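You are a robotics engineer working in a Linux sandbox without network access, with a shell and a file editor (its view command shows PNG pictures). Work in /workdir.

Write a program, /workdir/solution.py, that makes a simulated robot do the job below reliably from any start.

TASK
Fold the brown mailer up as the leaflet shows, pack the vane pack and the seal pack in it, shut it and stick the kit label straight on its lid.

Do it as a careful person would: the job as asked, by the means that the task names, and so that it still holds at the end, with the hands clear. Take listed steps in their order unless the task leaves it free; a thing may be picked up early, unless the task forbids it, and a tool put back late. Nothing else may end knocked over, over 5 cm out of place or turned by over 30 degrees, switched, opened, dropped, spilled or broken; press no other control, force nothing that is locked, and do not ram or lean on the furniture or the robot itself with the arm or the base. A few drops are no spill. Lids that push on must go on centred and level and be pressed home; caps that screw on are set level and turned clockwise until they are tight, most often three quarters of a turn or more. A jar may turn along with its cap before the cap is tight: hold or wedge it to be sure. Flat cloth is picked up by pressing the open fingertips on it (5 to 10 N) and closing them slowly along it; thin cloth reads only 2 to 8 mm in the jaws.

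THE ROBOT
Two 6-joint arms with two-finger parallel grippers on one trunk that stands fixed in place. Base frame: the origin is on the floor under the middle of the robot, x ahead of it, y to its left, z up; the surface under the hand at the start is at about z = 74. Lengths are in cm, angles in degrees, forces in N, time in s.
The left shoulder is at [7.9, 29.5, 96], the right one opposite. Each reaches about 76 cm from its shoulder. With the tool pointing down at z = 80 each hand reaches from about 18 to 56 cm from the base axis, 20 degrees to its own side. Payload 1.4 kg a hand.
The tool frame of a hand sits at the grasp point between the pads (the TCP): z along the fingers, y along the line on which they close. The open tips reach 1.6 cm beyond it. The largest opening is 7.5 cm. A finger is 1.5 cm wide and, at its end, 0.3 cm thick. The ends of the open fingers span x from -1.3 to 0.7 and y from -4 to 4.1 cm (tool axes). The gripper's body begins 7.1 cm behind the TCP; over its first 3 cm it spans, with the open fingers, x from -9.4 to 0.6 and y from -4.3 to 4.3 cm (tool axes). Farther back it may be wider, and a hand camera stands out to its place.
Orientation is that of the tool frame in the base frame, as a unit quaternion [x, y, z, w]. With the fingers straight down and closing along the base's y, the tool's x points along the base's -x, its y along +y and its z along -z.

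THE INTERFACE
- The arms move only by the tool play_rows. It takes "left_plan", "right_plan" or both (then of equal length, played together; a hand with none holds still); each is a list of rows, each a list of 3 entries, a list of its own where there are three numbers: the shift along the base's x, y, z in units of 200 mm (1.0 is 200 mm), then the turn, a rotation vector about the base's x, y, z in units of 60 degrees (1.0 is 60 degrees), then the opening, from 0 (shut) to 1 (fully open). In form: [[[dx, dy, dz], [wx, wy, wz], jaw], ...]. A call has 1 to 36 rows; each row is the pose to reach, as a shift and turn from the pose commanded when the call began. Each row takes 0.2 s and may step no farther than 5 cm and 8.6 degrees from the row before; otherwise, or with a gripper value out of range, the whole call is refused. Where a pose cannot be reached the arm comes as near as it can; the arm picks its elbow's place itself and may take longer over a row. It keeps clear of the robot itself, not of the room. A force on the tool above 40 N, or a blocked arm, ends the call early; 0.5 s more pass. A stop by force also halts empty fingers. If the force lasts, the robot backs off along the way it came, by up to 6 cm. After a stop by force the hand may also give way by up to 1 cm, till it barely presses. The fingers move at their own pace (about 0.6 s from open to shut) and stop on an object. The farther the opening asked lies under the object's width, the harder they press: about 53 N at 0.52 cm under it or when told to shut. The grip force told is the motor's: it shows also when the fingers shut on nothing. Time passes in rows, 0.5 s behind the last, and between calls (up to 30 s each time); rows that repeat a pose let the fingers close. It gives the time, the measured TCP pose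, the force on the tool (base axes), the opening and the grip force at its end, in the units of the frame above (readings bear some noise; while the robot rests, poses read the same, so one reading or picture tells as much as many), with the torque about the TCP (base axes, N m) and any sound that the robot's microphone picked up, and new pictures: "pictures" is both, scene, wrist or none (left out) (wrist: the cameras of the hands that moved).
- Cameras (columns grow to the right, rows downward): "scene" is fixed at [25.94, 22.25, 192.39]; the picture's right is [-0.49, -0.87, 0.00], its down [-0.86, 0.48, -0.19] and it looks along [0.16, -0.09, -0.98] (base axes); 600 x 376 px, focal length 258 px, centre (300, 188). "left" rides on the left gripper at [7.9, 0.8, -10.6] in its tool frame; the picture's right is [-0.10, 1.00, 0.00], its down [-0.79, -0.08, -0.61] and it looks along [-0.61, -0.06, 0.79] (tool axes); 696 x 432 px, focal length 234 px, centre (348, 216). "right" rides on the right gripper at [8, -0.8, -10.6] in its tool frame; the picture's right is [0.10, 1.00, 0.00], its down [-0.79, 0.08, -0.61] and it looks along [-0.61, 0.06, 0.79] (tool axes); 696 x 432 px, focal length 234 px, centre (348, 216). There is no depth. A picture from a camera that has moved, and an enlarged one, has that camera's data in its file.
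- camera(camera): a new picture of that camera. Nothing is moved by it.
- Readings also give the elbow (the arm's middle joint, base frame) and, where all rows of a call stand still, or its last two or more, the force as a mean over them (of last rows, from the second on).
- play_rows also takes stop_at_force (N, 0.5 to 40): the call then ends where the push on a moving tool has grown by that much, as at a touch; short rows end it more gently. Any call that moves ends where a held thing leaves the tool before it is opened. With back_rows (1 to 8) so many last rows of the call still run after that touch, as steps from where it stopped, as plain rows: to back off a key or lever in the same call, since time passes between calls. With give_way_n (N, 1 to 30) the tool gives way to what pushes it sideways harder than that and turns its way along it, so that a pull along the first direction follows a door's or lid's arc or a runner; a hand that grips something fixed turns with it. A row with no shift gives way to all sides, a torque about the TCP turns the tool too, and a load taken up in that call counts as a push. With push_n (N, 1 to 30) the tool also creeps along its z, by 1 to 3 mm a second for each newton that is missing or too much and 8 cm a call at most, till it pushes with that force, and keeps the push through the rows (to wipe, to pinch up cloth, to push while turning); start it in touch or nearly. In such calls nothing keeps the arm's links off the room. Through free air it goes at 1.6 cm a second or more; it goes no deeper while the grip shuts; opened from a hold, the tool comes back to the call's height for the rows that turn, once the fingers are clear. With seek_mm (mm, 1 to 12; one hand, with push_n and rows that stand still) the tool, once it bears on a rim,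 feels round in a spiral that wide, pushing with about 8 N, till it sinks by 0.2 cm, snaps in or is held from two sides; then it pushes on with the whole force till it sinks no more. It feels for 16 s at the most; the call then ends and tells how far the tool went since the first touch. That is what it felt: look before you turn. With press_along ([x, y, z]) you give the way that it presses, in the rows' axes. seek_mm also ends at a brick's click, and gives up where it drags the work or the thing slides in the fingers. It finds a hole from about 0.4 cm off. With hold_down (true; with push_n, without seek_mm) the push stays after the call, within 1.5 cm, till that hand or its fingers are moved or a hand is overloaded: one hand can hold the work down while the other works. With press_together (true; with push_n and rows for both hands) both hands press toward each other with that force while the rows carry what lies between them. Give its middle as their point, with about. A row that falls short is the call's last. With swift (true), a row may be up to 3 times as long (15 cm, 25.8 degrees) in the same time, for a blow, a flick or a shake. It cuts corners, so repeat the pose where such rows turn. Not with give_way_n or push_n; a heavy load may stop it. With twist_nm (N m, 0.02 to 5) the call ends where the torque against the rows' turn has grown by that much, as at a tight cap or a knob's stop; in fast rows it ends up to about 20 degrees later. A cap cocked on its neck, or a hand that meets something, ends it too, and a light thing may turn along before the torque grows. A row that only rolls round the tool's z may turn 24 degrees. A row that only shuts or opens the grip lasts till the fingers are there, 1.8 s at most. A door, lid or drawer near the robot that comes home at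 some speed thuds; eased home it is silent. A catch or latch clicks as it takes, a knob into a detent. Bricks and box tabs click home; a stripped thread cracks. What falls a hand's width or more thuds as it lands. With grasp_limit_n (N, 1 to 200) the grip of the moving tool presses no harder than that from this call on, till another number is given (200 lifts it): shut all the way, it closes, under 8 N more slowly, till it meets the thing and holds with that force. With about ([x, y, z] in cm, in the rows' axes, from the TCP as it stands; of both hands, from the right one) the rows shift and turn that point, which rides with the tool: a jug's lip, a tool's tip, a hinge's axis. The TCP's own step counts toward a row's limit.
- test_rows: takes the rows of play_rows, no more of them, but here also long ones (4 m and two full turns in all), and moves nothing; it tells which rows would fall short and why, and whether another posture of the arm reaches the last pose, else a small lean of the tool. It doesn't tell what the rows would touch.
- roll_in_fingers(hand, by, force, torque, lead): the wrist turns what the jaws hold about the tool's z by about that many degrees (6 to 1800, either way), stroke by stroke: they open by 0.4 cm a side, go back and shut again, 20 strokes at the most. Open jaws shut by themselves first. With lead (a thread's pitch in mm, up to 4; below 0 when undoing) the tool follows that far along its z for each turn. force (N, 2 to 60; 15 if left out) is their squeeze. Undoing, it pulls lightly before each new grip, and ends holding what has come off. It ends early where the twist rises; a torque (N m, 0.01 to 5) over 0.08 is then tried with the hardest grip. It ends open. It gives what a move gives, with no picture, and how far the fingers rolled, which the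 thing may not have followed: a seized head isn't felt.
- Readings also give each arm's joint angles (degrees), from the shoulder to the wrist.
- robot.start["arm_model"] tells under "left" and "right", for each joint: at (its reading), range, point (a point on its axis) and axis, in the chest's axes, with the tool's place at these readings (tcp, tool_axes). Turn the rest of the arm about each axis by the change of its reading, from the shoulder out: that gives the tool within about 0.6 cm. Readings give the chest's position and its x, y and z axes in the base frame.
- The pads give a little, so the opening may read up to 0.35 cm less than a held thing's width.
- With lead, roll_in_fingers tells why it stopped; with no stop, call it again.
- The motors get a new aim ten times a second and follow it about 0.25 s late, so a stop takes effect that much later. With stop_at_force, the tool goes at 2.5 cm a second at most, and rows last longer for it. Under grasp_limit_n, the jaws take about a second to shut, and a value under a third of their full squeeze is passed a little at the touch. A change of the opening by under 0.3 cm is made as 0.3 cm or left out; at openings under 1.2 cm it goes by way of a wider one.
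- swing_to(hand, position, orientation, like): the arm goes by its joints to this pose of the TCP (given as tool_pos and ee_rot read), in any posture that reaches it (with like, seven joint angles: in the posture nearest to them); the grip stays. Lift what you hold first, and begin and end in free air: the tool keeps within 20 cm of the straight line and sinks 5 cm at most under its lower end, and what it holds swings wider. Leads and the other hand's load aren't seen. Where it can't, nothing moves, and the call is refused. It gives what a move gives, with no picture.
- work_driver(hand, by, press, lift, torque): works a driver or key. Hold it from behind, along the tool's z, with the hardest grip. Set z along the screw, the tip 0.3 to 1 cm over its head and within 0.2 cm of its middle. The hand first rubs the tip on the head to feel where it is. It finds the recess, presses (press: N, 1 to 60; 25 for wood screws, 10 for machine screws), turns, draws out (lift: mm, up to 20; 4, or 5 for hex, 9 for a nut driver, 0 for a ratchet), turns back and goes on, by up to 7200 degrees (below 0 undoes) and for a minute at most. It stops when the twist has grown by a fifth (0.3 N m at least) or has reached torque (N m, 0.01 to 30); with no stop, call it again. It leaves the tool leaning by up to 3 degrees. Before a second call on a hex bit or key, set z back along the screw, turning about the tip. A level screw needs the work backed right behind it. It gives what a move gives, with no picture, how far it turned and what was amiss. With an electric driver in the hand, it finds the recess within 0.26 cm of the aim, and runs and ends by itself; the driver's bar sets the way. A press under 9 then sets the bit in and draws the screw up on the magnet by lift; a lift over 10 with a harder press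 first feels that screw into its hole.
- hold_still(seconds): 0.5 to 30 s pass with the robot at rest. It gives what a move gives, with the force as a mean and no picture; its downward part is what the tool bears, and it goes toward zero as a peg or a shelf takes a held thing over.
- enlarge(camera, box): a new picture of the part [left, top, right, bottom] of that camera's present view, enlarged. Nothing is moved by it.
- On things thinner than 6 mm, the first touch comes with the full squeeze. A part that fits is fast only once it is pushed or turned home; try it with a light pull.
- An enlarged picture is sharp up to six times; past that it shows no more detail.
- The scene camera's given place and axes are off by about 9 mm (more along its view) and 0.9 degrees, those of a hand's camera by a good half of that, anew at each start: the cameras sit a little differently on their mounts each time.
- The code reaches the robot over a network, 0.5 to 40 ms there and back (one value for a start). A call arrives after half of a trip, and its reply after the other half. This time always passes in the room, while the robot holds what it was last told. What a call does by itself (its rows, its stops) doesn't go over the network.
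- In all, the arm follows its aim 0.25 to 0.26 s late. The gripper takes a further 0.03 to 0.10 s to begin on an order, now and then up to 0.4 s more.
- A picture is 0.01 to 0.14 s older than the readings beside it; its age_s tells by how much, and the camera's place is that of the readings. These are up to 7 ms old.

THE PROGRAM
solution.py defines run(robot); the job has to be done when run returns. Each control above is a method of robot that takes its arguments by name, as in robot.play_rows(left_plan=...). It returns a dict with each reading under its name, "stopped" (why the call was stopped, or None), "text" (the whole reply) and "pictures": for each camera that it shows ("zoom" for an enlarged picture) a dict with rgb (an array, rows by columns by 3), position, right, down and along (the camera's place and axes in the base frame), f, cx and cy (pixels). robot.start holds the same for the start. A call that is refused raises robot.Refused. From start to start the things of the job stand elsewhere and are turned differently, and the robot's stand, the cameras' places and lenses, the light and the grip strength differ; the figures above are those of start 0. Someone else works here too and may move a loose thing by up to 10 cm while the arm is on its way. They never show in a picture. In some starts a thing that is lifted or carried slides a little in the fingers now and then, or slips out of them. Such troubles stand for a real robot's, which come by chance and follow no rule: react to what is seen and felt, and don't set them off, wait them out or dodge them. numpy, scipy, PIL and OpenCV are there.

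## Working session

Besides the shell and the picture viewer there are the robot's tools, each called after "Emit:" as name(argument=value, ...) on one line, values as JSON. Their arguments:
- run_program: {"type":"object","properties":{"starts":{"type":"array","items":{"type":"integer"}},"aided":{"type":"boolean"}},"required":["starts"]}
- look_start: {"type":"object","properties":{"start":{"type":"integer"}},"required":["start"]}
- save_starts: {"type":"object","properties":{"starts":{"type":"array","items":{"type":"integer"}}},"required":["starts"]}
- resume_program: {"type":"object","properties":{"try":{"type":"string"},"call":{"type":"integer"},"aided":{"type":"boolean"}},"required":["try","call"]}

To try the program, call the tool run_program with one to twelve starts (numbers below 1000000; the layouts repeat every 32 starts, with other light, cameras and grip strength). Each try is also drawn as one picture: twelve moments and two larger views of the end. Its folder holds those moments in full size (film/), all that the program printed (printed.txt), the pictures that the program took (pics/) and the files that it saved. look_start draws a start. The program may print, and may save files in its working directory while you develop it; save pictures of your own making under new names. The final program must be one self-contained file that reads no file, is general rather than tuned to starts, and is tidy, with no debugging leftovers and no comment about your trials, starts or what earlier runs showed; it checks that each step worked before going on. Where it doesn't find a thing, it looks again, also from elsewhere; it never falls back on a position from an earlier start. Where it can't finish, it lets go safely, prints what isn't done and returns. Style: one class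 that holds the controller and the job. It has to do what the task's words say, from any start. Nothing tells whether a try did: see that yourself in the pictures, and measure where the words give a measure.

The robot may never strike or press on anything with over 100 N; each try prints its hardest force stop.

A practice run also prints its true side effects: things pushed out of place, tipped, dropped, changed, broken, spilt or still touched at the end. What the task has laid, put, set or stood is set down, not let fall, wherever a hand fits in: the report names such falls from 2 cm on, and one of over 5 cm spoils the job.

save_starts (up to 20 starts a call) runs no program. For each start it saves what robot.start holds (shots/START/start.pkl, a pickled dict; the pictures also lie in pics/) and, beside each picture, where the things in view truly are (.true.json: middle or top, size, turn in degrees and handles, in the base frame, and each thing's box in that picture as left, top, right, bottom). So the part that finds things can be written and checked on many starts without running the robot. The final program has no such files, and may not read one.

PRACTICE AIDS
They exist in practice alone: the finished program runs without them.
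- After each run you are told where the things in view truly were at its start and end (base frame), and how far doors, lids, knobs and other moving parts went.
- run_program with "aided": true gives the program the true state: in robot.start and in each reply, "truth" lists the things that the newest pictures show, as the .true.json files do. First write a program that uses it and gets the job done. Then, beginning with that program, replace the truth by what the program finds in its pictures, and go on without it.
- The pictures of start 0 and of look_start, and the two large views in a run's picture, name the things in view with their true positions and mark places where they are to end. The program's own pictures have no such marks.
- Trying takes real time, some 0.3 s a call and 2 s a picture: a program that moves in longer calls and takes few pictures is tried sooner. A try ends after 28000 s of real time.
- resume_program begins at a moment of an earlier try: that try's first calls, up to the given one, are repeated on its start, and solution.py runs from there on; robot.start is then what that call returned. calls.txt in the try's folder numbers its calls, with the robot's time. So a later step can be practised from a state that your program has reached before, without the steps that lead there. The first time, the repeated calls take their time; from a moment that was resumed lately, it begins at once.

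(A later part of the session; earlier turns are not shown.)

View /workdir/m.png

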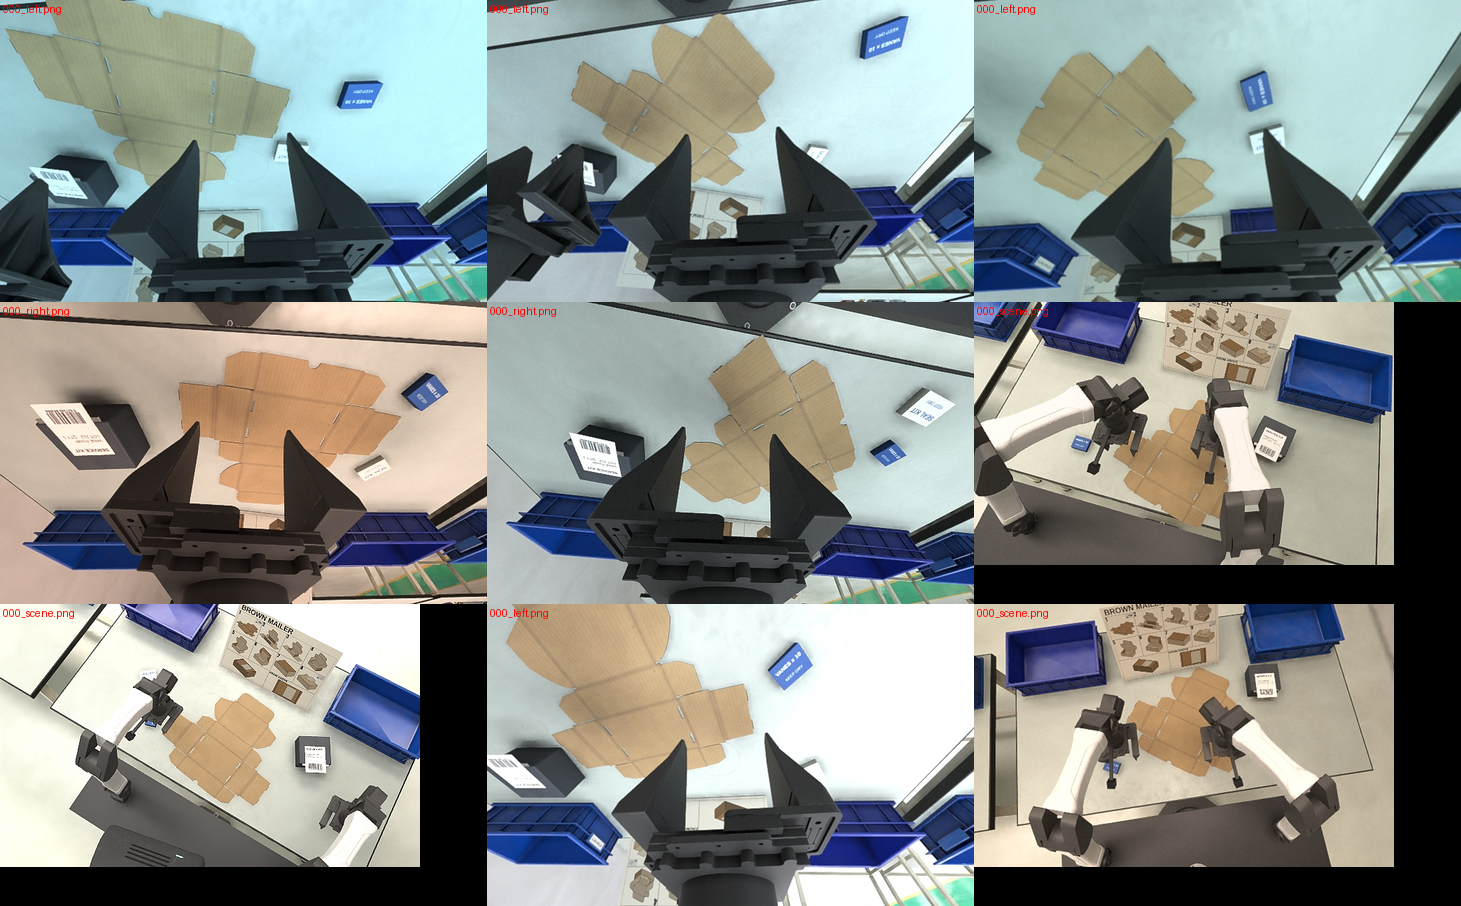

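```bash
cd /workdir; cat src/c_vision.py; cat /tmp/t2.py
```

```text
    # ------------------------------------------------------------------ cameras

    def picture(self, camera, around=None, width=60.0):
        """A new picture; the scene camera's is enlarged to span `width` cm about the point `around`, if given."""
        if camera in HANDS:
            self.wait(0.5)
        if camera in HANDS or around is None:
            return self.prepared(camera, self.robot.camera(camera=camera)['pictures'][camera])
        picture = self.overview = self.overview or self.picture('scene')
        size = np.array(picture['rgb'].shape[1::-1])
        (middle,), (depth,) = self.project(picture, [around])
        half = size / 2 * np.clip(picture['f'] * width / depth / size[1], 1 / 6, 1)
        middle = np.clip(middle, half, size - half)
        reply = self.robot.enlarge(camera=camera, box=[int(round(v)) for v in (*middle - half, *middle + half)])
        return self.prepared(camera, reply['pictures']['zoom'])

    def prepared(self, camera, picture):
        """The picture with what the fits need: its source, the hand's reading, and how brown it is."""
        colour = cv2.GaussianBlur(picture['rgb'].astype(np.float32), (0, 0), 0.8)
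        parked = camera in HANDS and np.allclose(self.goal[camera].point, self.lookout(camera).point)
        return dict(picture, camera=camera, colour=colour, light=colour.mean(2),
                    brown=colour[..., 0] - self.table_tint * colour[..., 2],
                    hand=self.read_pose(camera) if camera in HANDS else None,
                    tilt=camera + ' parked' if parked else None)

    def camera_pose(self, picture):
        """The corrected place and axes (right, down, along) of the camera that took a picture."""
        place = np.array(picture['position'], float)
        axes = np.column_stack([picture['right'], picture['down'], picture['along']])
        error = self.model[picture['camera']][-6:]
        if picture['hand']:
            hand, (read_point, read_axes) = picture['camera'], picture['hand']
            point, true_axes = self.true_pose(hand, self.inverse(hand, read_point, read_axes))
            place, axes = point + true_axes @ read_axes.T @ (place - read_point), true_axes @ read_axes.T @ axes
        return place + axes @ error[:3], axes @ turn(*error[3:] + self.model.get(picture['tilt'], 0))

    def project(self, picture, points, camera=None):
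        """The pixels and depths of points."""
        place, axes = camera or self.camera_pose(picture)
        local = (np.asarray(points, float) - place) @ axes
        depth = local[..., 2]
        return local[..., :2] / np.maximum(depth, 0.5)[..., None] * picture['f'] + (picture['cx'], picture['cy']), depth

    @staticmethod
    def sample(image, pixels):
        return map_coordinates(image, [pixels[..., 1] - 0.5, pixels[..., 0] - 0.5], order=1, mode='nearest')

    def top_view(self, picture, corner, size, scale, height=0.0):
        """The picture laid on a plane: rows run along x and columns along y, `scale` to the cm.

        `height` is that of a level plane over the table, or a function of x and y.
        """
        x, y = np.meshgrid(*(corner[i] + np.arange(int(size[i] * scale)) / scale for i in (0, 1)), indexing='ij')
        z = height(x, y) if callable(height) else np.full_like(x, height)
        pixels, depth = self.project(picture, np.stack([x, y, TABLE + z], -1))
        pixels = np.where(depth[..., None] > 1, pixels - 0.5, -9).astype(np.float32)
        return cv2.remap(picture['colour'], pixels[..., 0], pixels[..., 1], cv2.INTER_LINEAR)

    # ------------------------------------------------------------------ the model of the mailer

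    @staticmethod
    def edge_samples():
        """Points along the edges of all panels, with the edges' directions and the panels' numbers."""
        points, directions, owners = [], [], []
        for number, panel in enumerate(PANELS.values()):
            corners = np.array([(x, y, 0.0) for x, y in panel.outline])
            for start, end in zip(corners, np.roll(corners, -1, 0)):
                length = np.linalg.norm(end - start)
                for along in np.arange(0.4, length - 0.3, 0.6):
                    points.append(start + (end - start) * along / length)
                    directions.append((end - start) / length)
                    owners.append(number)
        return np.array(points), np.array(directions), np.array(owners)

    @staticmethod
    def surface_samples():
        """Points all over the panels, with the panels' numbers."""
        grid = np.stack(np.meshgrid(np.arange(-23.2, 23.3, 1.16), np.arange(-12.4, 30.4, 1.18)), -1).reshape(-1, 2)
        samples = [(x, y, CARD / 2, number) for number, panel in enumerate(PANELS.values()) for x, y in grid
                   if cv2.pointPolygonTest(np.float32(panel.outline), (x, y), False) >= 0]
        return np.array(samples)[:, :3], np.array(samples)[:, 3].astype(int)

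    def panel_frames(self):
        """For each panel the rotation and the shift that take it from the flat blank to its place."""
        frames = {}
        for name, panel in PANELS.items():
            if panel.parent is None:
                frames[name] = self.box_frame()[::-1]
                continue
            axes, shift = frames[panel.parent]
            fold = turn(*self.model[name][0] * np.array([panel.outward[1], -panel.outward[0], 0]))
            crease = np.array([*panel.crease, CARD / 2])
            frames[name] = axes @ fold, shift + axes @ (crease - fold @ crease)
        return np.array([frame[0] for frame in frames.values()]), np.array([frame[1] for frame in frames.values()])

    @staticmethod
    def placed(frames, points, owners):
        return np.einsum('nij,nj->ni', frames[0][owners], points) + frames[1][owners]

    def faces(self):
        """Points round both faces of each panel, in the base frame."""
        axes, shifts = self.panel_frames()
        return (RIMS @ axes.transpose(0, 2, 1) + shifts[:, None]).reshape(-1, *RIMS.shape[2:])

    def silhouette(self, picture, camera=None):
        """The part of a picture that the model covers."""
        mask = np.zeros(picture['light'].shape, np.uint8)
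        pixels, depths = self.project(picture, self.faces(), camera)
        for rim, ahead in zip(np.round((pixels - 0.5) * 8).astype(np.int32), depths > 1):
            if ahead.any():
                cv2.fillPoly(mask, [rim[ahead]], 1, shift=3)
        return mask

    def outline_matches(self, picture, reach):
        """Points of the model's silhouette, each with the nearest edge from brown to not brown within `reach` cm."""
        points, directions, owners = self.edges
        frames, camera, mask = self.panel_frames(), self.camera_pose(picture), self.silhouette(picture)
        under, over, ahead = (self.project(picture, self.placed(frames, points + shift, owners), camera)
                              for shift in (0, CARD * UP, 0.05 * directions))
        normal = (ahead[0] - under[0])[:, ::-1] * (1, -1)
        normal /= np.linalg.norm(normal, axis=1, keepdims=True) + 1e-9
        middle, thick = (under[0] + over[0]) / 2, ((over[0] - under[0]) * normal).sum(1)
        probe = normal * (2.5 + np.abs(thick) / 2)[:, None]
        outward = self.sample(mask, middle - probe).astype(int) - self.sample(mask, middle + probe)
        size = np.array(mask.shape[::-1])
        keep = (outward != 0) & (under[1] > 2) & (middle > 4).all(1) & (middle < size - 4).all(1)
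        upper = (thick * outward > 0)[keep, None]
        normal, depth = (normal * outward[:, None])[keep], under[1][keep]
        pixels = np.where(upper, over[0][keep], under[0][keep])
        scale = picture['f'] / depth
        steps = np.linspace(-1, 1, 41) * np.clip(reach * scale, 2.5, 60)[:, None]
        line = pixels[:, None] + steps[..., None] * normal[:, None]
        gap = normal[:, None] * np.maximum(1.5, steps[:, -1:] / 12)[..., None]
        inside, outside = self.sample(picture['brown'], line - gap), self.sample(picture['brown'], line + gap)
        light = self.sample(picture['light'], line + 2 * gap)
        drop = (inside - outside) * (outside < 0.6 * inside) * (light > 0.3 * np.median(picture['light']))
        best = (drop * (1 - 0.4 * np.linspace(-1, 1, 41) ** 2)).argmax(1)
        peak = drop[np.arange(len(best)), best]
        weight = np.maximum(drop - 0.6 * peak[:, None], 0) * (np.abs(np.arange(41) - best[:, None]) < 12) + 1e-9
        offset = (weight * steps).sum(1) / weight.sum(1)
        found = peak > 9
        return dict(points=(points[keep] + upper * CARD * UP)[found], owners=owners[keep][found],
                    seen=(pixels + offset[:, None] * normal)[found], normal=normal[found], scale=scale[found])

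    def fit(self, pictures, free, reaches):
        """Adjust the parts of the model named in `free`, each with its spread, to the outlines in the pictures."""
        spread = np.concatenate([np.broadcast_to(value, self.model[name].shape) for name, value in free.items()])
        prior = np.concatenate([self.model[name] for name in free])
        cuts = np.cumsum([len(self.model[name]) for name in free])[:-1]

        def misses(change):
            self.model.update(zip(free, np.split(prior + change * spread, cuts)))
            frames = self.panel_frames()
            return np.concatenate([
                ((self.project(picture, self.placed(frames, match['points'], match['owners']))[0] - match['seen'])
                 * match['normal']).sum(1) / match['scale'] for picture, match in zip(pictures, matches)])

        change = np.zeros(len(prior))
        for reach in reaches:
            matches = [self.outline_matches(picture, reach) for picture in pictures]
            miss = misses(change)
            slopes = np.column_stack([misses(change + nudge) - miss for nudge in 1e-3 * np.eye(len(prior))]) / 1e-3
            step = np.zeros(len(prior))
            for tolerance in reach * np.array([0.6, 0.4, 0.3, 0.2, 0.2, 0.2]):
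                weight = (1 + ((miss + slopes @ step) / tolerance) ** 2) ** -1.5 / (0.25 + 0.3 * reach) ** 2
                step = -np.linalg.solve(slopes.T @ (slopes * weight[:, None]) + np.eye(len(prior)),
                                        slopes.T @ (weight * miss) + change)
            change += step
            misses(change)

    def search_box(self, picture, yaws):
        """Put the model, folded as it is, where it covers the brown of a picture best; return the share."""
        corner, size = np.array([-10, -70]), (110, 140)
        votes = self.votes(self.top_view(picture, corner, size, 1))
        camera, (x, y, _) = self.camera_pose(picture)[0], self.model['box']
        results = []
        for yaw in yaws:
            self.model['box'] = np.array([x, y, yaw])
            mask = np.zeros((73, 73), np.uint8)
            for corners in self.faces():
                shadow = camera + (corners - camera) * (camera[2] - TABLE) / (camera[2] - corners[:, 2:])
                cv2.fillPoly(mask, [np.round((shadow[:, 1::-1] - (y, x) + 36) * 8).astype(np.int32)], 1, shift=3)
            template = 2.0 * mask - cv2.dilate(mask, np.ones((5, 5), np.uint8))
            scores = cv2.matchTemplate(np.pad(votes, 36), template.astype(np.float32), cv2.TM_CCORR)
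            best = np.unravel_index(scores.argmax(), scores.shape)
            results.append((scores.max() / np.abs(template).sum(), *(corner + best), yaw))
        share, *box = max(results)
        self.model['box'] = np.array(box, float)
        return share

    def find_blank(self):
        """Find the flat blank, and return a scene picture of it."""
        picture = self.picture('scene')
        view = self.top_view(picture, (24, -50), (44, 110), 1).reshape(-1, 3)
        view = view[view.mean(1) > np.median(view.mean(1))]
        self.table_tint = float(np.median(view[:, 0] / view[:, 2]))
        shares = (self.search_box(self.picture(camera), range(-180, 180, 4)) for camera in ('scene', *HANDS))
        self.check(any(share > 0.45 for share in shares), 'the blank is not to be seen')
        picture = self.picture('scene', self.box_frame()[0] + self.box_frame()[1] @ (0, 7, 0), 62)
        self.fit([picture], {'box': (3, 3, 5)}, (2.5, 1.2, 0.6))
        return picture

    def calibrate(self):
        """Estimate the errors of both arms and all cameras from pictures of the blank; return whether it lay still."""
        arm = np.r_[1, 1.5, 2, 4, 2, 2, [0.7] * 3, [0.4] * 3, [0.4] * 3]
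        free = {'box': 3, 'scene': np.r_[0.6, 0.6, 1.0, [0.6] * 3], 'left': arm, 'right': arm}
        self.model.update({name: np.zeros_like(self.model[name]) for name in (*self.cameras, 'left parked')})
        pictures = [self.find_blank()]
        middle = self.box_frame()[0] + self.box_frame()[1] @ (0, 5, 0)
        x, y = np.clip(middle[:2], (34, -6), (40, 6))
        for ahead, aside, height, roll, lean in ((-6, 17, 24, -25, (0, 0)), (-3, 13, 14, -85, (0, 0)),
                                                 (0, 12, 13, 0, (0, 40)), (4, 13, 13, -20, (-30, 10)),
                                                 (-2, 13, 14, 45, (0, 0)), (-2, 20, 13, -60, (5, -15))):
            self.travel(**{hand: self.pose((x + ahead, y + side * aside, TABLE + height),
                                           tool_axes(side * roll, (lean[0], side * lean[1])), 1.0)
                           for hand, side in SIDE.items()})
            pictures += [self.picture(hand) for hand in HANDS]
            if len(pictures) == 3:
                self.fit(pictures, free, (5, 4, 3, 2, 1, 0.5))
        self.fit(pictures, free, (2, 1.2, 0.8, 0.5, 0.3))
        self.park()
        if self.cameras[0] == 'left':
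            self.fit([self.picture('left')], {'left parked': 1.5}, (2, 1.2, 0.8, 0.5))
        self.fit(pictures[:1], {'box': (2, 2, 5)}, (1.0, 0.5))
        before = self.model['box']
        self.locate(self.picture('scene', middle, 62))
        return np.linalg.norm((self.model['box'] - before) * (1, 1, 0.3)) < 0.6

    def votes(self, colour):
        """1 where an image is brown, -1 where it is clearly not, and 0 where it is too dark to tell."""
        light = colour.mean(2)
        brown = colour[..., 0] - self.table_tint * colour[..., 2] > 0.16 * light + 3
        return np.where(brown, 1, -1.0 * (light > 0.5 * np.median(light))).astype(np.float32)

    def pixels_per_cm(self, picture):
        return picture['f'] / np.linalg.norm(self.camera_pose(picture)[0] - self.box_frame()[0] - 5 * UP)

    def judge(self, pictures):
        """A function that tells how many cm2 more of brown than of other things the model covers in the pictures."""
        views = []
        for picture in pictures:
            votes, scale = self.votes(picture['colour']), self.pixels_per_cm(picture)
            doubt = np.ones((2 * round((0.7 if picture['hand'] else 0.3) * scale) + 1,) * 2, np.uint8)
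            sure = cv2.erode(votes, doubt) == cv2.dilate(votes, doubt)
            views.append((picture, self.camera_pose(picture), votes * sure / np.float32(scale ** 2)))
        return lambda: sum(cv2.mean(votes, mask)[0] * cv2.countNonZero(mask) for votes, mask in
                           ((votes, self.silhouette(picture, camera)) for picture, camera, votes in views))

    def search_panels(self, agreement):
        """Turn the loose panel that explains the pictures clearly better at another angle; return whether one does."""
        options = [(agreement() + 4, '', 0)]
        for name in (name for name, spread in self.spread.items() if spread > 1):
            old = self.angle(name)
            for angle in (angle for angle in range(-50, 131, 10) if abs(angle - old) > 7):
                self.model[name][0] = angle
                if self.faces()[..., 2].min() > TABLE - 0.7:
                    options.append((agreement() - 0.06 * abs(angle - old), name, angle))
            self.model[name][0] = old
        _, name, angle = max(options)
        if name:
            print('scan', name, self.angle(name).round(), angle, round(max(options)[0] - options[0][0], 1))  # debug
            self.creased(name, angle)
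        return bool(name)

    def locate(self, picture):
        """Fit the box's place to a picture from above, also if it is far from where it should be."""
        agreement, options = self.judge([picture]), []
        for bonus in (8, 0):
            if not bonus:
                self.search_box(picture, self.model['box'][2] + np.arange(-48, 49, 4))
            self.fit([picture], {'box': (2, 2, 5)}, (2.5, 1.2, 0.6))
            options.append((agreement() + bonus, *self.model['box']))
        self.model['box'] = np.array(max(options)[1:])

    def look(self):
        """Park the hands, and find from above and from both sides where the mailer is and how it is folded."""
        if self.rehearsal is not None:
            return
        self.park()
        middle = self.box_frame()[0]
        pictures = [self.picture(camera, middle, 66) for camera in self.cameras]
        if self.adrift:
            self.sent = {hand: self.forward(hand, self.read_posture(hand) + self.slack[hand])[:2] for hand in HANDS}
            self.adrift = False
        free = {'box': (2, 2, 5), 'left parked': 0.4, 'right parked': 0.4}
        for rounds_left in range(5, -1, -1):
            self.locate(pictures[0])
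            self.fit(pictures, self.spread | free, (1.5, 1.0, 0.5, 0.3))
            if not rounds_left or not self.search_panels(self.judge(pictures)):
                break
        scene = pictures[self.cameras.index('scene')]
        self.last_look = middle, (self.votes(scene['colour']) > 0) | self.silhouette(scene)
        self.pictures = pictures  # debug

    def has_moved(self):
        """Whether brown shows where there was none at the last look; each look is compared only once."""
        if self.rehearsal is not None or not self.last_look:
            return False
        (middle, brown), self.last_look = self.last_look, None
        picture = self.picture('scene', middle, 66)
        scale = self.pixels_per_cm(picture)
        stray = (self.votes(picture['colour']) > 0) & (distance_transform_edt(brown == 0) > 0.6 * scale)
        stray = cv2.morphologyEx(stray.astype(np.uint8), cv2.MORPH_OPEN, np.ones((3, 3), np.uint8))
        print('stray', round(stray.sum() / scale ** 2, 1))  # debug
        return stray.sum() > 8 * scale ** 2

    def approach(self, **ends):
        """Travel to poses at the mailer, and make sure that it is still where it was."""
        self.travel(**ends)
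        self.check(not self.has_moved(), 'the mailer has been moved')
import sys,re; sys.path.insert(0,'/workdir/dev')
from chk import *
R=[]
for d in sorted(glob.glob('/workdir/shots/*')):
    s=int(d.split('/')[-1]); j=job(s); j.wait=lambda t:0; J=json.load(open(d+'/pics/000_scene.true.json')); T={t['name']:t for t in (J if isinstance(J,list) else J['things'])}
    pic=j.picture('scene'); view=j.top_view(pic,(24,-50),(44,110),1).reshape(-1,3); view=view[view.mean(1)>np.median(view.mean(1))]; tt=float(np.median(view[:,0]/view[:,2])); j.table_tint=tt
    b=T['brown mailer']; j.model['box']=np.array([*b['centre'][:2],b['yaw']],float); row=[s,tt,np.median(view)]
    for c in ('scene','left','right'):
        p=j.picture(c); m=cv2.erode(j.silhouette(p),np.ones((7,7),np.uint8))>0; col=p['colour'][m]; col=col[(col[:,0]-col[:,2]>12)&(col.mean(1)>45)]
        allc=p['colour'].reshape(-1,3); allc=allc[allc.mean(1)>np.percentile(allc.mean(1),70)]; tb=np.median(allc,0)
        row+=[np.median((col[:,0]-tt*col[:,2]-3)/col.mean(1)) if len(col)>50 else np.nan,(tb[0]-tt*tb[2]-3)/tb.mean(),tb.mean()]
    R.append(row)
R=np.array(R); names='start tint tablelight card_s table_s light_s card_l table_l light_l card_r table_r light_r'.split()
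for i,n in enumerate(names[1:],1):
    o=np.argsort(np.nan_to_num(R[:,i],nan=np.nanmedian(R[:,i]))); print(n,[(int(R[k,0]),round(float(R[k,i]),2)) for k in [*o[:3],*o[-3:]]])
```

```bash
cd /workdir; cat src/d_things.py src/f_packs.py; grep -n "table_tint\|blueness\|'brown'" src/*.py
```

```text
    # ------------------------------------------------------------------ the other things

    def find_rectangle(self, picture, around, span, size, shade):
        """The (x, y, yaw) of the rectangle whose four edges show best in a `shade` of the picture, and how well.

        `size` is its length, width and height over the table; `span` is the side of the square searched.
        """
        middle, yaws = np.array(around[:2], float), np.arange(0, 180, 5)
        for scale, side in ((2.5, span + size[0]), (10, 1.3 * size[0] + 2)):
            corner = middle - side / 2
            view = shade(self.top_view(picture, corner, (side, side), scale, size[2]))
            view = cv2.morphologyEx(view, cv2.MORPH_CLOSE, np.ones((2 * int(0.25 * scale) + 3,) * 2, np.uint8))
            view = cv2.GaussianBlur(view, (0, 0), max(0.8, 0.12 * scale))
            slopes = np.stack(np.gradient(view), -1) * scale
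            slopes /= np.hypot(np.linalg.norm(slopes, axis=2, keepdims=True), 0.25)
            half = int(0.7 * size[0] * scale)
            results = []
            for yaw in yaws:
                edges = []
                for quarter in range(4):
                    normal, along = polar(yaw + 90 * quarter), polar(yaw + 90 * quarter + 90)
                    ends = [half + scale * (normal * size[quarter % 2] / 2 + along * end * size[1 - quarter % 2])
                            for end in (-0.42, 0.42)]
                    line = np.zeros((2 * half + 1,) * 2, np.uint8)
                    cv2.line(line, *(np.round(end[::-1] * 16).astype(int) for end in ends), 255, 1, cv2.LINE_AA, 4)
                    inward = -slopes @ normal - 0.5 * np.abs(slopes @ along)
                    edges.append(cv2.filter2D(inward, -1, line / line.sum()))
                scores = (np.min(edges, 0) + np.mean(edges, 0)) / 2
                best = np.unravel_index(scores.argmax(), scores.shape)
                results.append((scores.max(), *(corner + np.array(best) / scale), yaw))
            score, x, y, yaw = max(results)
            middle, yaws = np.array([x, y]), yaw + np.arange(-5, 5.1, 0.5)
        return np.array([x, y, yaw]), score

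    @staticmethod
    def whiteness(view):
        return np.log(view[..., 0] + 20)

    @staticmethod
    def paleness(view):
        """Whiteness that also tells white in the shade from the greenish table."""
        return np.log(view + 20) @ np.float32([3, -4, 2])

    @staticmethod
    def blueness(view):
        return np.clip((view[..., 2] - view[..., 0]) / 150, 0.1, None)

    def light_beyond(self, picture, place):
        """How light it is beyond the end of the label that lies ahead: the feeder there is darker than the table."""
        patch = np.array([(x, y, LABEL[2]) for x in (6.5, 7.5, 8.5) for y in range(-4, 5)])
        points = (*place[:2], TABLE) + patch @ turn(z=place[2]).T
        return np.percentile(self.sample(picture['light'], self.project(picture, points)[0]), 75)

    def spot(self, name, picture, around, span):
        """Note where a pack or the label lies, if it shows in the picture; return whether it does."""
        shade = {'vane pack': self.blueness, 'seal pack': self.paleness, 'label': self.whiteness}[name]
        place, score = self.find_rectangle(picture, around, span, PACKS.get(name, LABEL), shade)
        if score < 0.5:
            return False
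        if name == 'label':
            ahead, behind = (self.light_beyond(picture, place + (0, 0, flip)) for flip in (0, 180))
            print('ends', ahead, behind)  # debug
            if min(ahead, behind) > 0.75 * max(ahead, behind):
                return False
            place[2] = wrap(place[2] + 180 * (behind < ahead))
        self.things[name] = place
        self.map_room()
        return True

    def find(self, name):
        """Find a pack or the label: from above, and if need be with a hand's camera from several places."""
        hand = 'right' if name == 'label' else 'left'
        side = SIDE[hand]
        middle = np.array([44, 28 * side, TABLE])
        if self.spot(name, self.picture('scene', middle, 76), middle, 66):
            return
        for x, y, roll in ((27, 22, 20), (29, 46, -20), (40, 28, 0), (30, 34, 60)):
            self.travel(**{hand: self.pose((x, y * side, TABLE + 22), tool_axes(roll * side, (-10, 0)), 1.0)})
            if any(self.spot(name, picture, middle, 66)
                   for picture in (self.picture('scene', middle, 76), self.picture(hand))):
                return
        raise RuntimeError(f'the {name} is not to be seen')

    def find_backdrop(self):
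        """Mark what stands along the back of the table: all that lies behind the first edge seen there."""
        picture = self.picture('scene')
        masked = dict(picture, colour=self.silhouette(picture).astype(np.float32))
        view, known = (self.top_view(source, ROOM_CORNER, ROOM_SIZE, 1) for source in (picture, masked))
        edges = np.linalg.norm(np.gradient(view, axis=0), axis=2) > 0.07 * np.median(view)
        cells = np.moveaxis(np.indices(ROOM_SIZE[:2]), 0, -1) + ROOM_CORNER[:2]
        edges &= (distance_transform_edt(known < 0.5) > 2.5) & (cells[..., 0] > 56)
        for name, place in self.things.items():
            middle = place[:2] + polar(place[2], 3.3 * (name == 'label'))
            edges &= np.linalg.norm(cells - middle, axis=2) > (7 if name in PACKS else 13)
        edges = cv2.morphologyEx(edges.astype(np.uint8), cv2.MORPH_OPEN, np.ones((1, 3), np.uint8))
        self.backdrop = (np.cumsum(edges, 0) > 0) & (np.abs(cells[..., 1]) < 45)
        self.map_room()

    def map_room(self):
        """Work out, for each cubic centimetre over the table, how far it is from all but the mailer."""
        cells = np.moveaxis(np.indices(ROOM_SIZE), 0, -1) + (*ROOM_CORNER[:2], 0)
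        x, y, z = np.moveaxis(cells, -1, 0)
        trunk = (np.abs(y) <= 42) & (((x <= 7) & (z <= 25)) | ((x <= 17) & (z >= 6) & (z <= 17)))
        taken = self.backdrop[..., None] | trunk
        for name, place in self.things.items():
            local = (cells - (*place[:2], 0)) @ turn(z=place[2])
            blocks = [(0, PACKS[name])] if name in PACKS else [(0, LABEL), (3.3, FEEDER)]
            for ahead, size in blocks:
                taken |= (np.abs(local - (ahead, 0, 0)) <= np.array(size) * (0.5, 0.5, 1) + 0.3).all(-1)
        self.room = distance_transform_edt(~taken) - distance_transform_edt(taken)

    def room_at(self, points):
        return map_coordinates(self.room, np.moveaxis(points - ROOM_CORNER, -1, 0), order=1, mode='nearest')

    def survey(self):
        """Find all things on the table."""
        self.park()
        self.check(any(self.calibrate() for _ in range(4)), 'the blank does not lie still')
        for name in (*PACKS, 'label'):
            self.find(name)
        self.park()
        self.find_backdrop()

    def forget(self, name):
        """Take a thing off the map of the room, and return where it lay."""
        place = self.things.pop(name)
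        self.map_room()
        return place

    # ------------------------------------------------------------------ the packs

    def pack_pose(self, place, lean, height=0.0):
        """The left hand's pose, open across the width of a pack that lies at (x, y, yaw)."""
        return self.pose((*place[:2], TABLE + height + 0.5), turn(z=place[2]) @ tool_axes(0, lean), 1.0)

    def pull_nearer(self, name, place):
        """Draw a pack toward the left arm with a fingertip on its top."""
        tip = np.array([*place[:2], TABLE + PACKS[name][2]])
        home = heading(self.mount['left'] - tip)
        axes, pull = tool_axes(home + 180, polar(home, 38)), np.r_[polar(home, 8), 0]
        self.travel(left=self.pose(tip + 2 * UP, axes))
        self.move(step=0.7, left=[self.pose(tip + shift, axes, force=-6 * UP) for shift in (0, pull)]
                  + [self.pose(tip + pull + 3 * UP, axes)])

    def pick_pack(self, name, leans):
        """Grip a pack with one of the leans, the easiest; return that lean."""
        for _ in range(6):
            if name not in self.things:
                self.park('left')
                self.find(name)
            place = self.forget(name)
            grips = [(place + (0, 0, flip), lean) for lean in leans for flip in (0, 180)]
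            eases = [min(self.margin('left', self.pack_pose(*grip, height)) for height in (0, 7)) for grip in grips]
            place, lean = grips[np.argmax(np.minimum(eases, 12))]
            if max(eases) < 2:
                self.pull_nearer(name, place)
                continue
            self.travel(left=self.pack_pose(place, lean, 7))
            self.trim('left')
            if not self.spot(name, self.picture('left'), place, 24):
                continue
            miss = self.things[name] - place
            miss[2] = wrap(miss[2], 180)
            if np.linalg.norm(miss * (1, 1, 0.2)) > 3:
                continue
            self.forget(name)
            grip = self.pack_pose(place + miss, lean)
            self.move(step=1.5, left=self.shifted(grip, 3 * UP))
            self.move(step=0.8, left=grip)
            self.move(dwell=4, left=grip._replace(jaw=0.0))
            self.note('gripped', 'left', cam=None)
            if self.holds(name):
                self.put_back = partial(self.set_pack_down, name, grip, 4)
                return lean
            self.move(dwell=2, left=grip)
            self.move(left=self.shifted(grip, 7 * UP))
        raise RuntimeError(f'the {name} cannot be gripped')

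    def holds(self, name):
        return abs(self.opening('left') - PACKS[name][1]) < 0.6

    def set_pack_down(self, name, pose, over):
        """Carry the gripped pack to some height over a pose, set it straight down and let go."""
        pose = pose._replace(jaw=0.0)
        for stage in (partial(self.move, 2, left=self.shifted(self.goal['left'], 4 * UP)),
                      partial(self.travel, 4.0, left=self.shifted(pose, over * UP)),
                      partial(self.move, 1.5, left=self.shifted(pose, 2 * UP)),
                      partial(self.move, 0.6, left=self.shifted(pose, -0.1 * UP))):
            self.check(self.holds(name), f'the {name} has slipped out of the jaws')
            stage()
        loose = pose._replace(jaw=(PACKS[name][1] + 1.2) / JAW_SPAN)
        self.move(dwell=3, left=loose)
        self.put_back = None
        self.move(step=2, left=self.shifted(loose, (over + 2) * UP))

    def put_aside(self, name):
        """Put a pack out of the way, so that the blank has room to be turned."""
        lean = self.pick_pack(name, [(along, across) for across in (0, -8, 8) for along in (0, -15, 15, -30, 30)])
        places = [np.array([x, 54.0, 0]) for x in range(28, 46, 2)]
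        place = max(places, key=lambda place: min(self.room_at(np.array([[*place[:2], TABLE]]))[0], 7.5))
        self.set_pack_down(name, self.pack_pose(place, lean), 5)
        self.spot(name, self.picture('left'), place, 24)

    def is_aside(self, name):
        return name in self.things and self.things[name][1] > 50

    def packed_at(self, name):
        """Where (box x) a pack lies in the mailer, or None; seen from above, all else in there is brown."""
        origin, axes = self.box_frame()
        picture = self.picture(self.cameras[0], origin, 30)
        cells = np.stack(np.meshgrid(np.arange(-8.6, 8.7, 0.2), np.arange(-5.5, 5.6, 0.2), 2.0), -1).reshape(-1, 3)
        pixels = self.project(picture, origin + cells @ axes.T)[0]
        light = self.sample(picture['light'], pixels)
        tint = self.sample(picture['brown'], pixels) / (light + 10)
        found = tint < -0.3 if name == 'vane pack' else (np.abs(tint) < 0.22) & (light > np.median(light))
        print('packed', name, found.sum() * 0.04, cells[found].mean(0) if found.any() else None)  # debug
        return float(np.median(cells[found, 0])) if found.sum() * 0.2 ** 2 > 10 else None

    def is_packed(self, name):
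        return self.packed_at(name) is not None

    def pack(self, name):
        """Lay a pack on the bottom of the mailer, beside the other one; the hand leans away from the lid."""
        def pose():
            origin, axes = self.box_frame()
            return self.pack_pose((*(origin + axes @ (x, -0.3, 0))[:2], self.model['box'][2] + 90), lean, height)

        other, lean = self.packed_at(next(other for other in PACKS if other != name)), (-27, 0)
        x = 3.6 if other is None else -3 * np.sign(other)
        height = CARD + (1.8 if other is not None and abs(other) < 2.2 else 0)
        self.arrange(lambda: self.move(left=[self.shifted(pose(), 11 * UP), pose()]), FRONT_PLACE)
        self.pick_pack(name, [lean])
        self.check(not self.has_moved(), 'the mailer has been moved')
        self.set_pack_down(name, pose(), 9)
src/a_head.py:167:        self.table_tint = 1.0
src/c_vision.py:22:                    brown=colour[..., 0] - self.table_tint * colour[..., 2],
src/c_vision.py:134:        inside, outside = self.sample(picture['brown'], line - gap), self.sample(picture['brown'], line + gap)
src/c_vision.py:196:        self.table_tint = float(np.median(view[:, 0] / view[:, 2]))
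src/c_vision.py:232:        brown = colour[..., 0] - self.table_tint * colour[..., 2] > 0.16 * light + 3
src/d_things.py:46:    def blueness(view):
src/d_things.py:57:        shade = {'vane pack': self.blueness, 'seal pack': self.paleness, 'label': self.whiteness}[name]
src/f_packs.py:86:        tint = self.sample(picture['brown'], pixels) / (light + 10)
```

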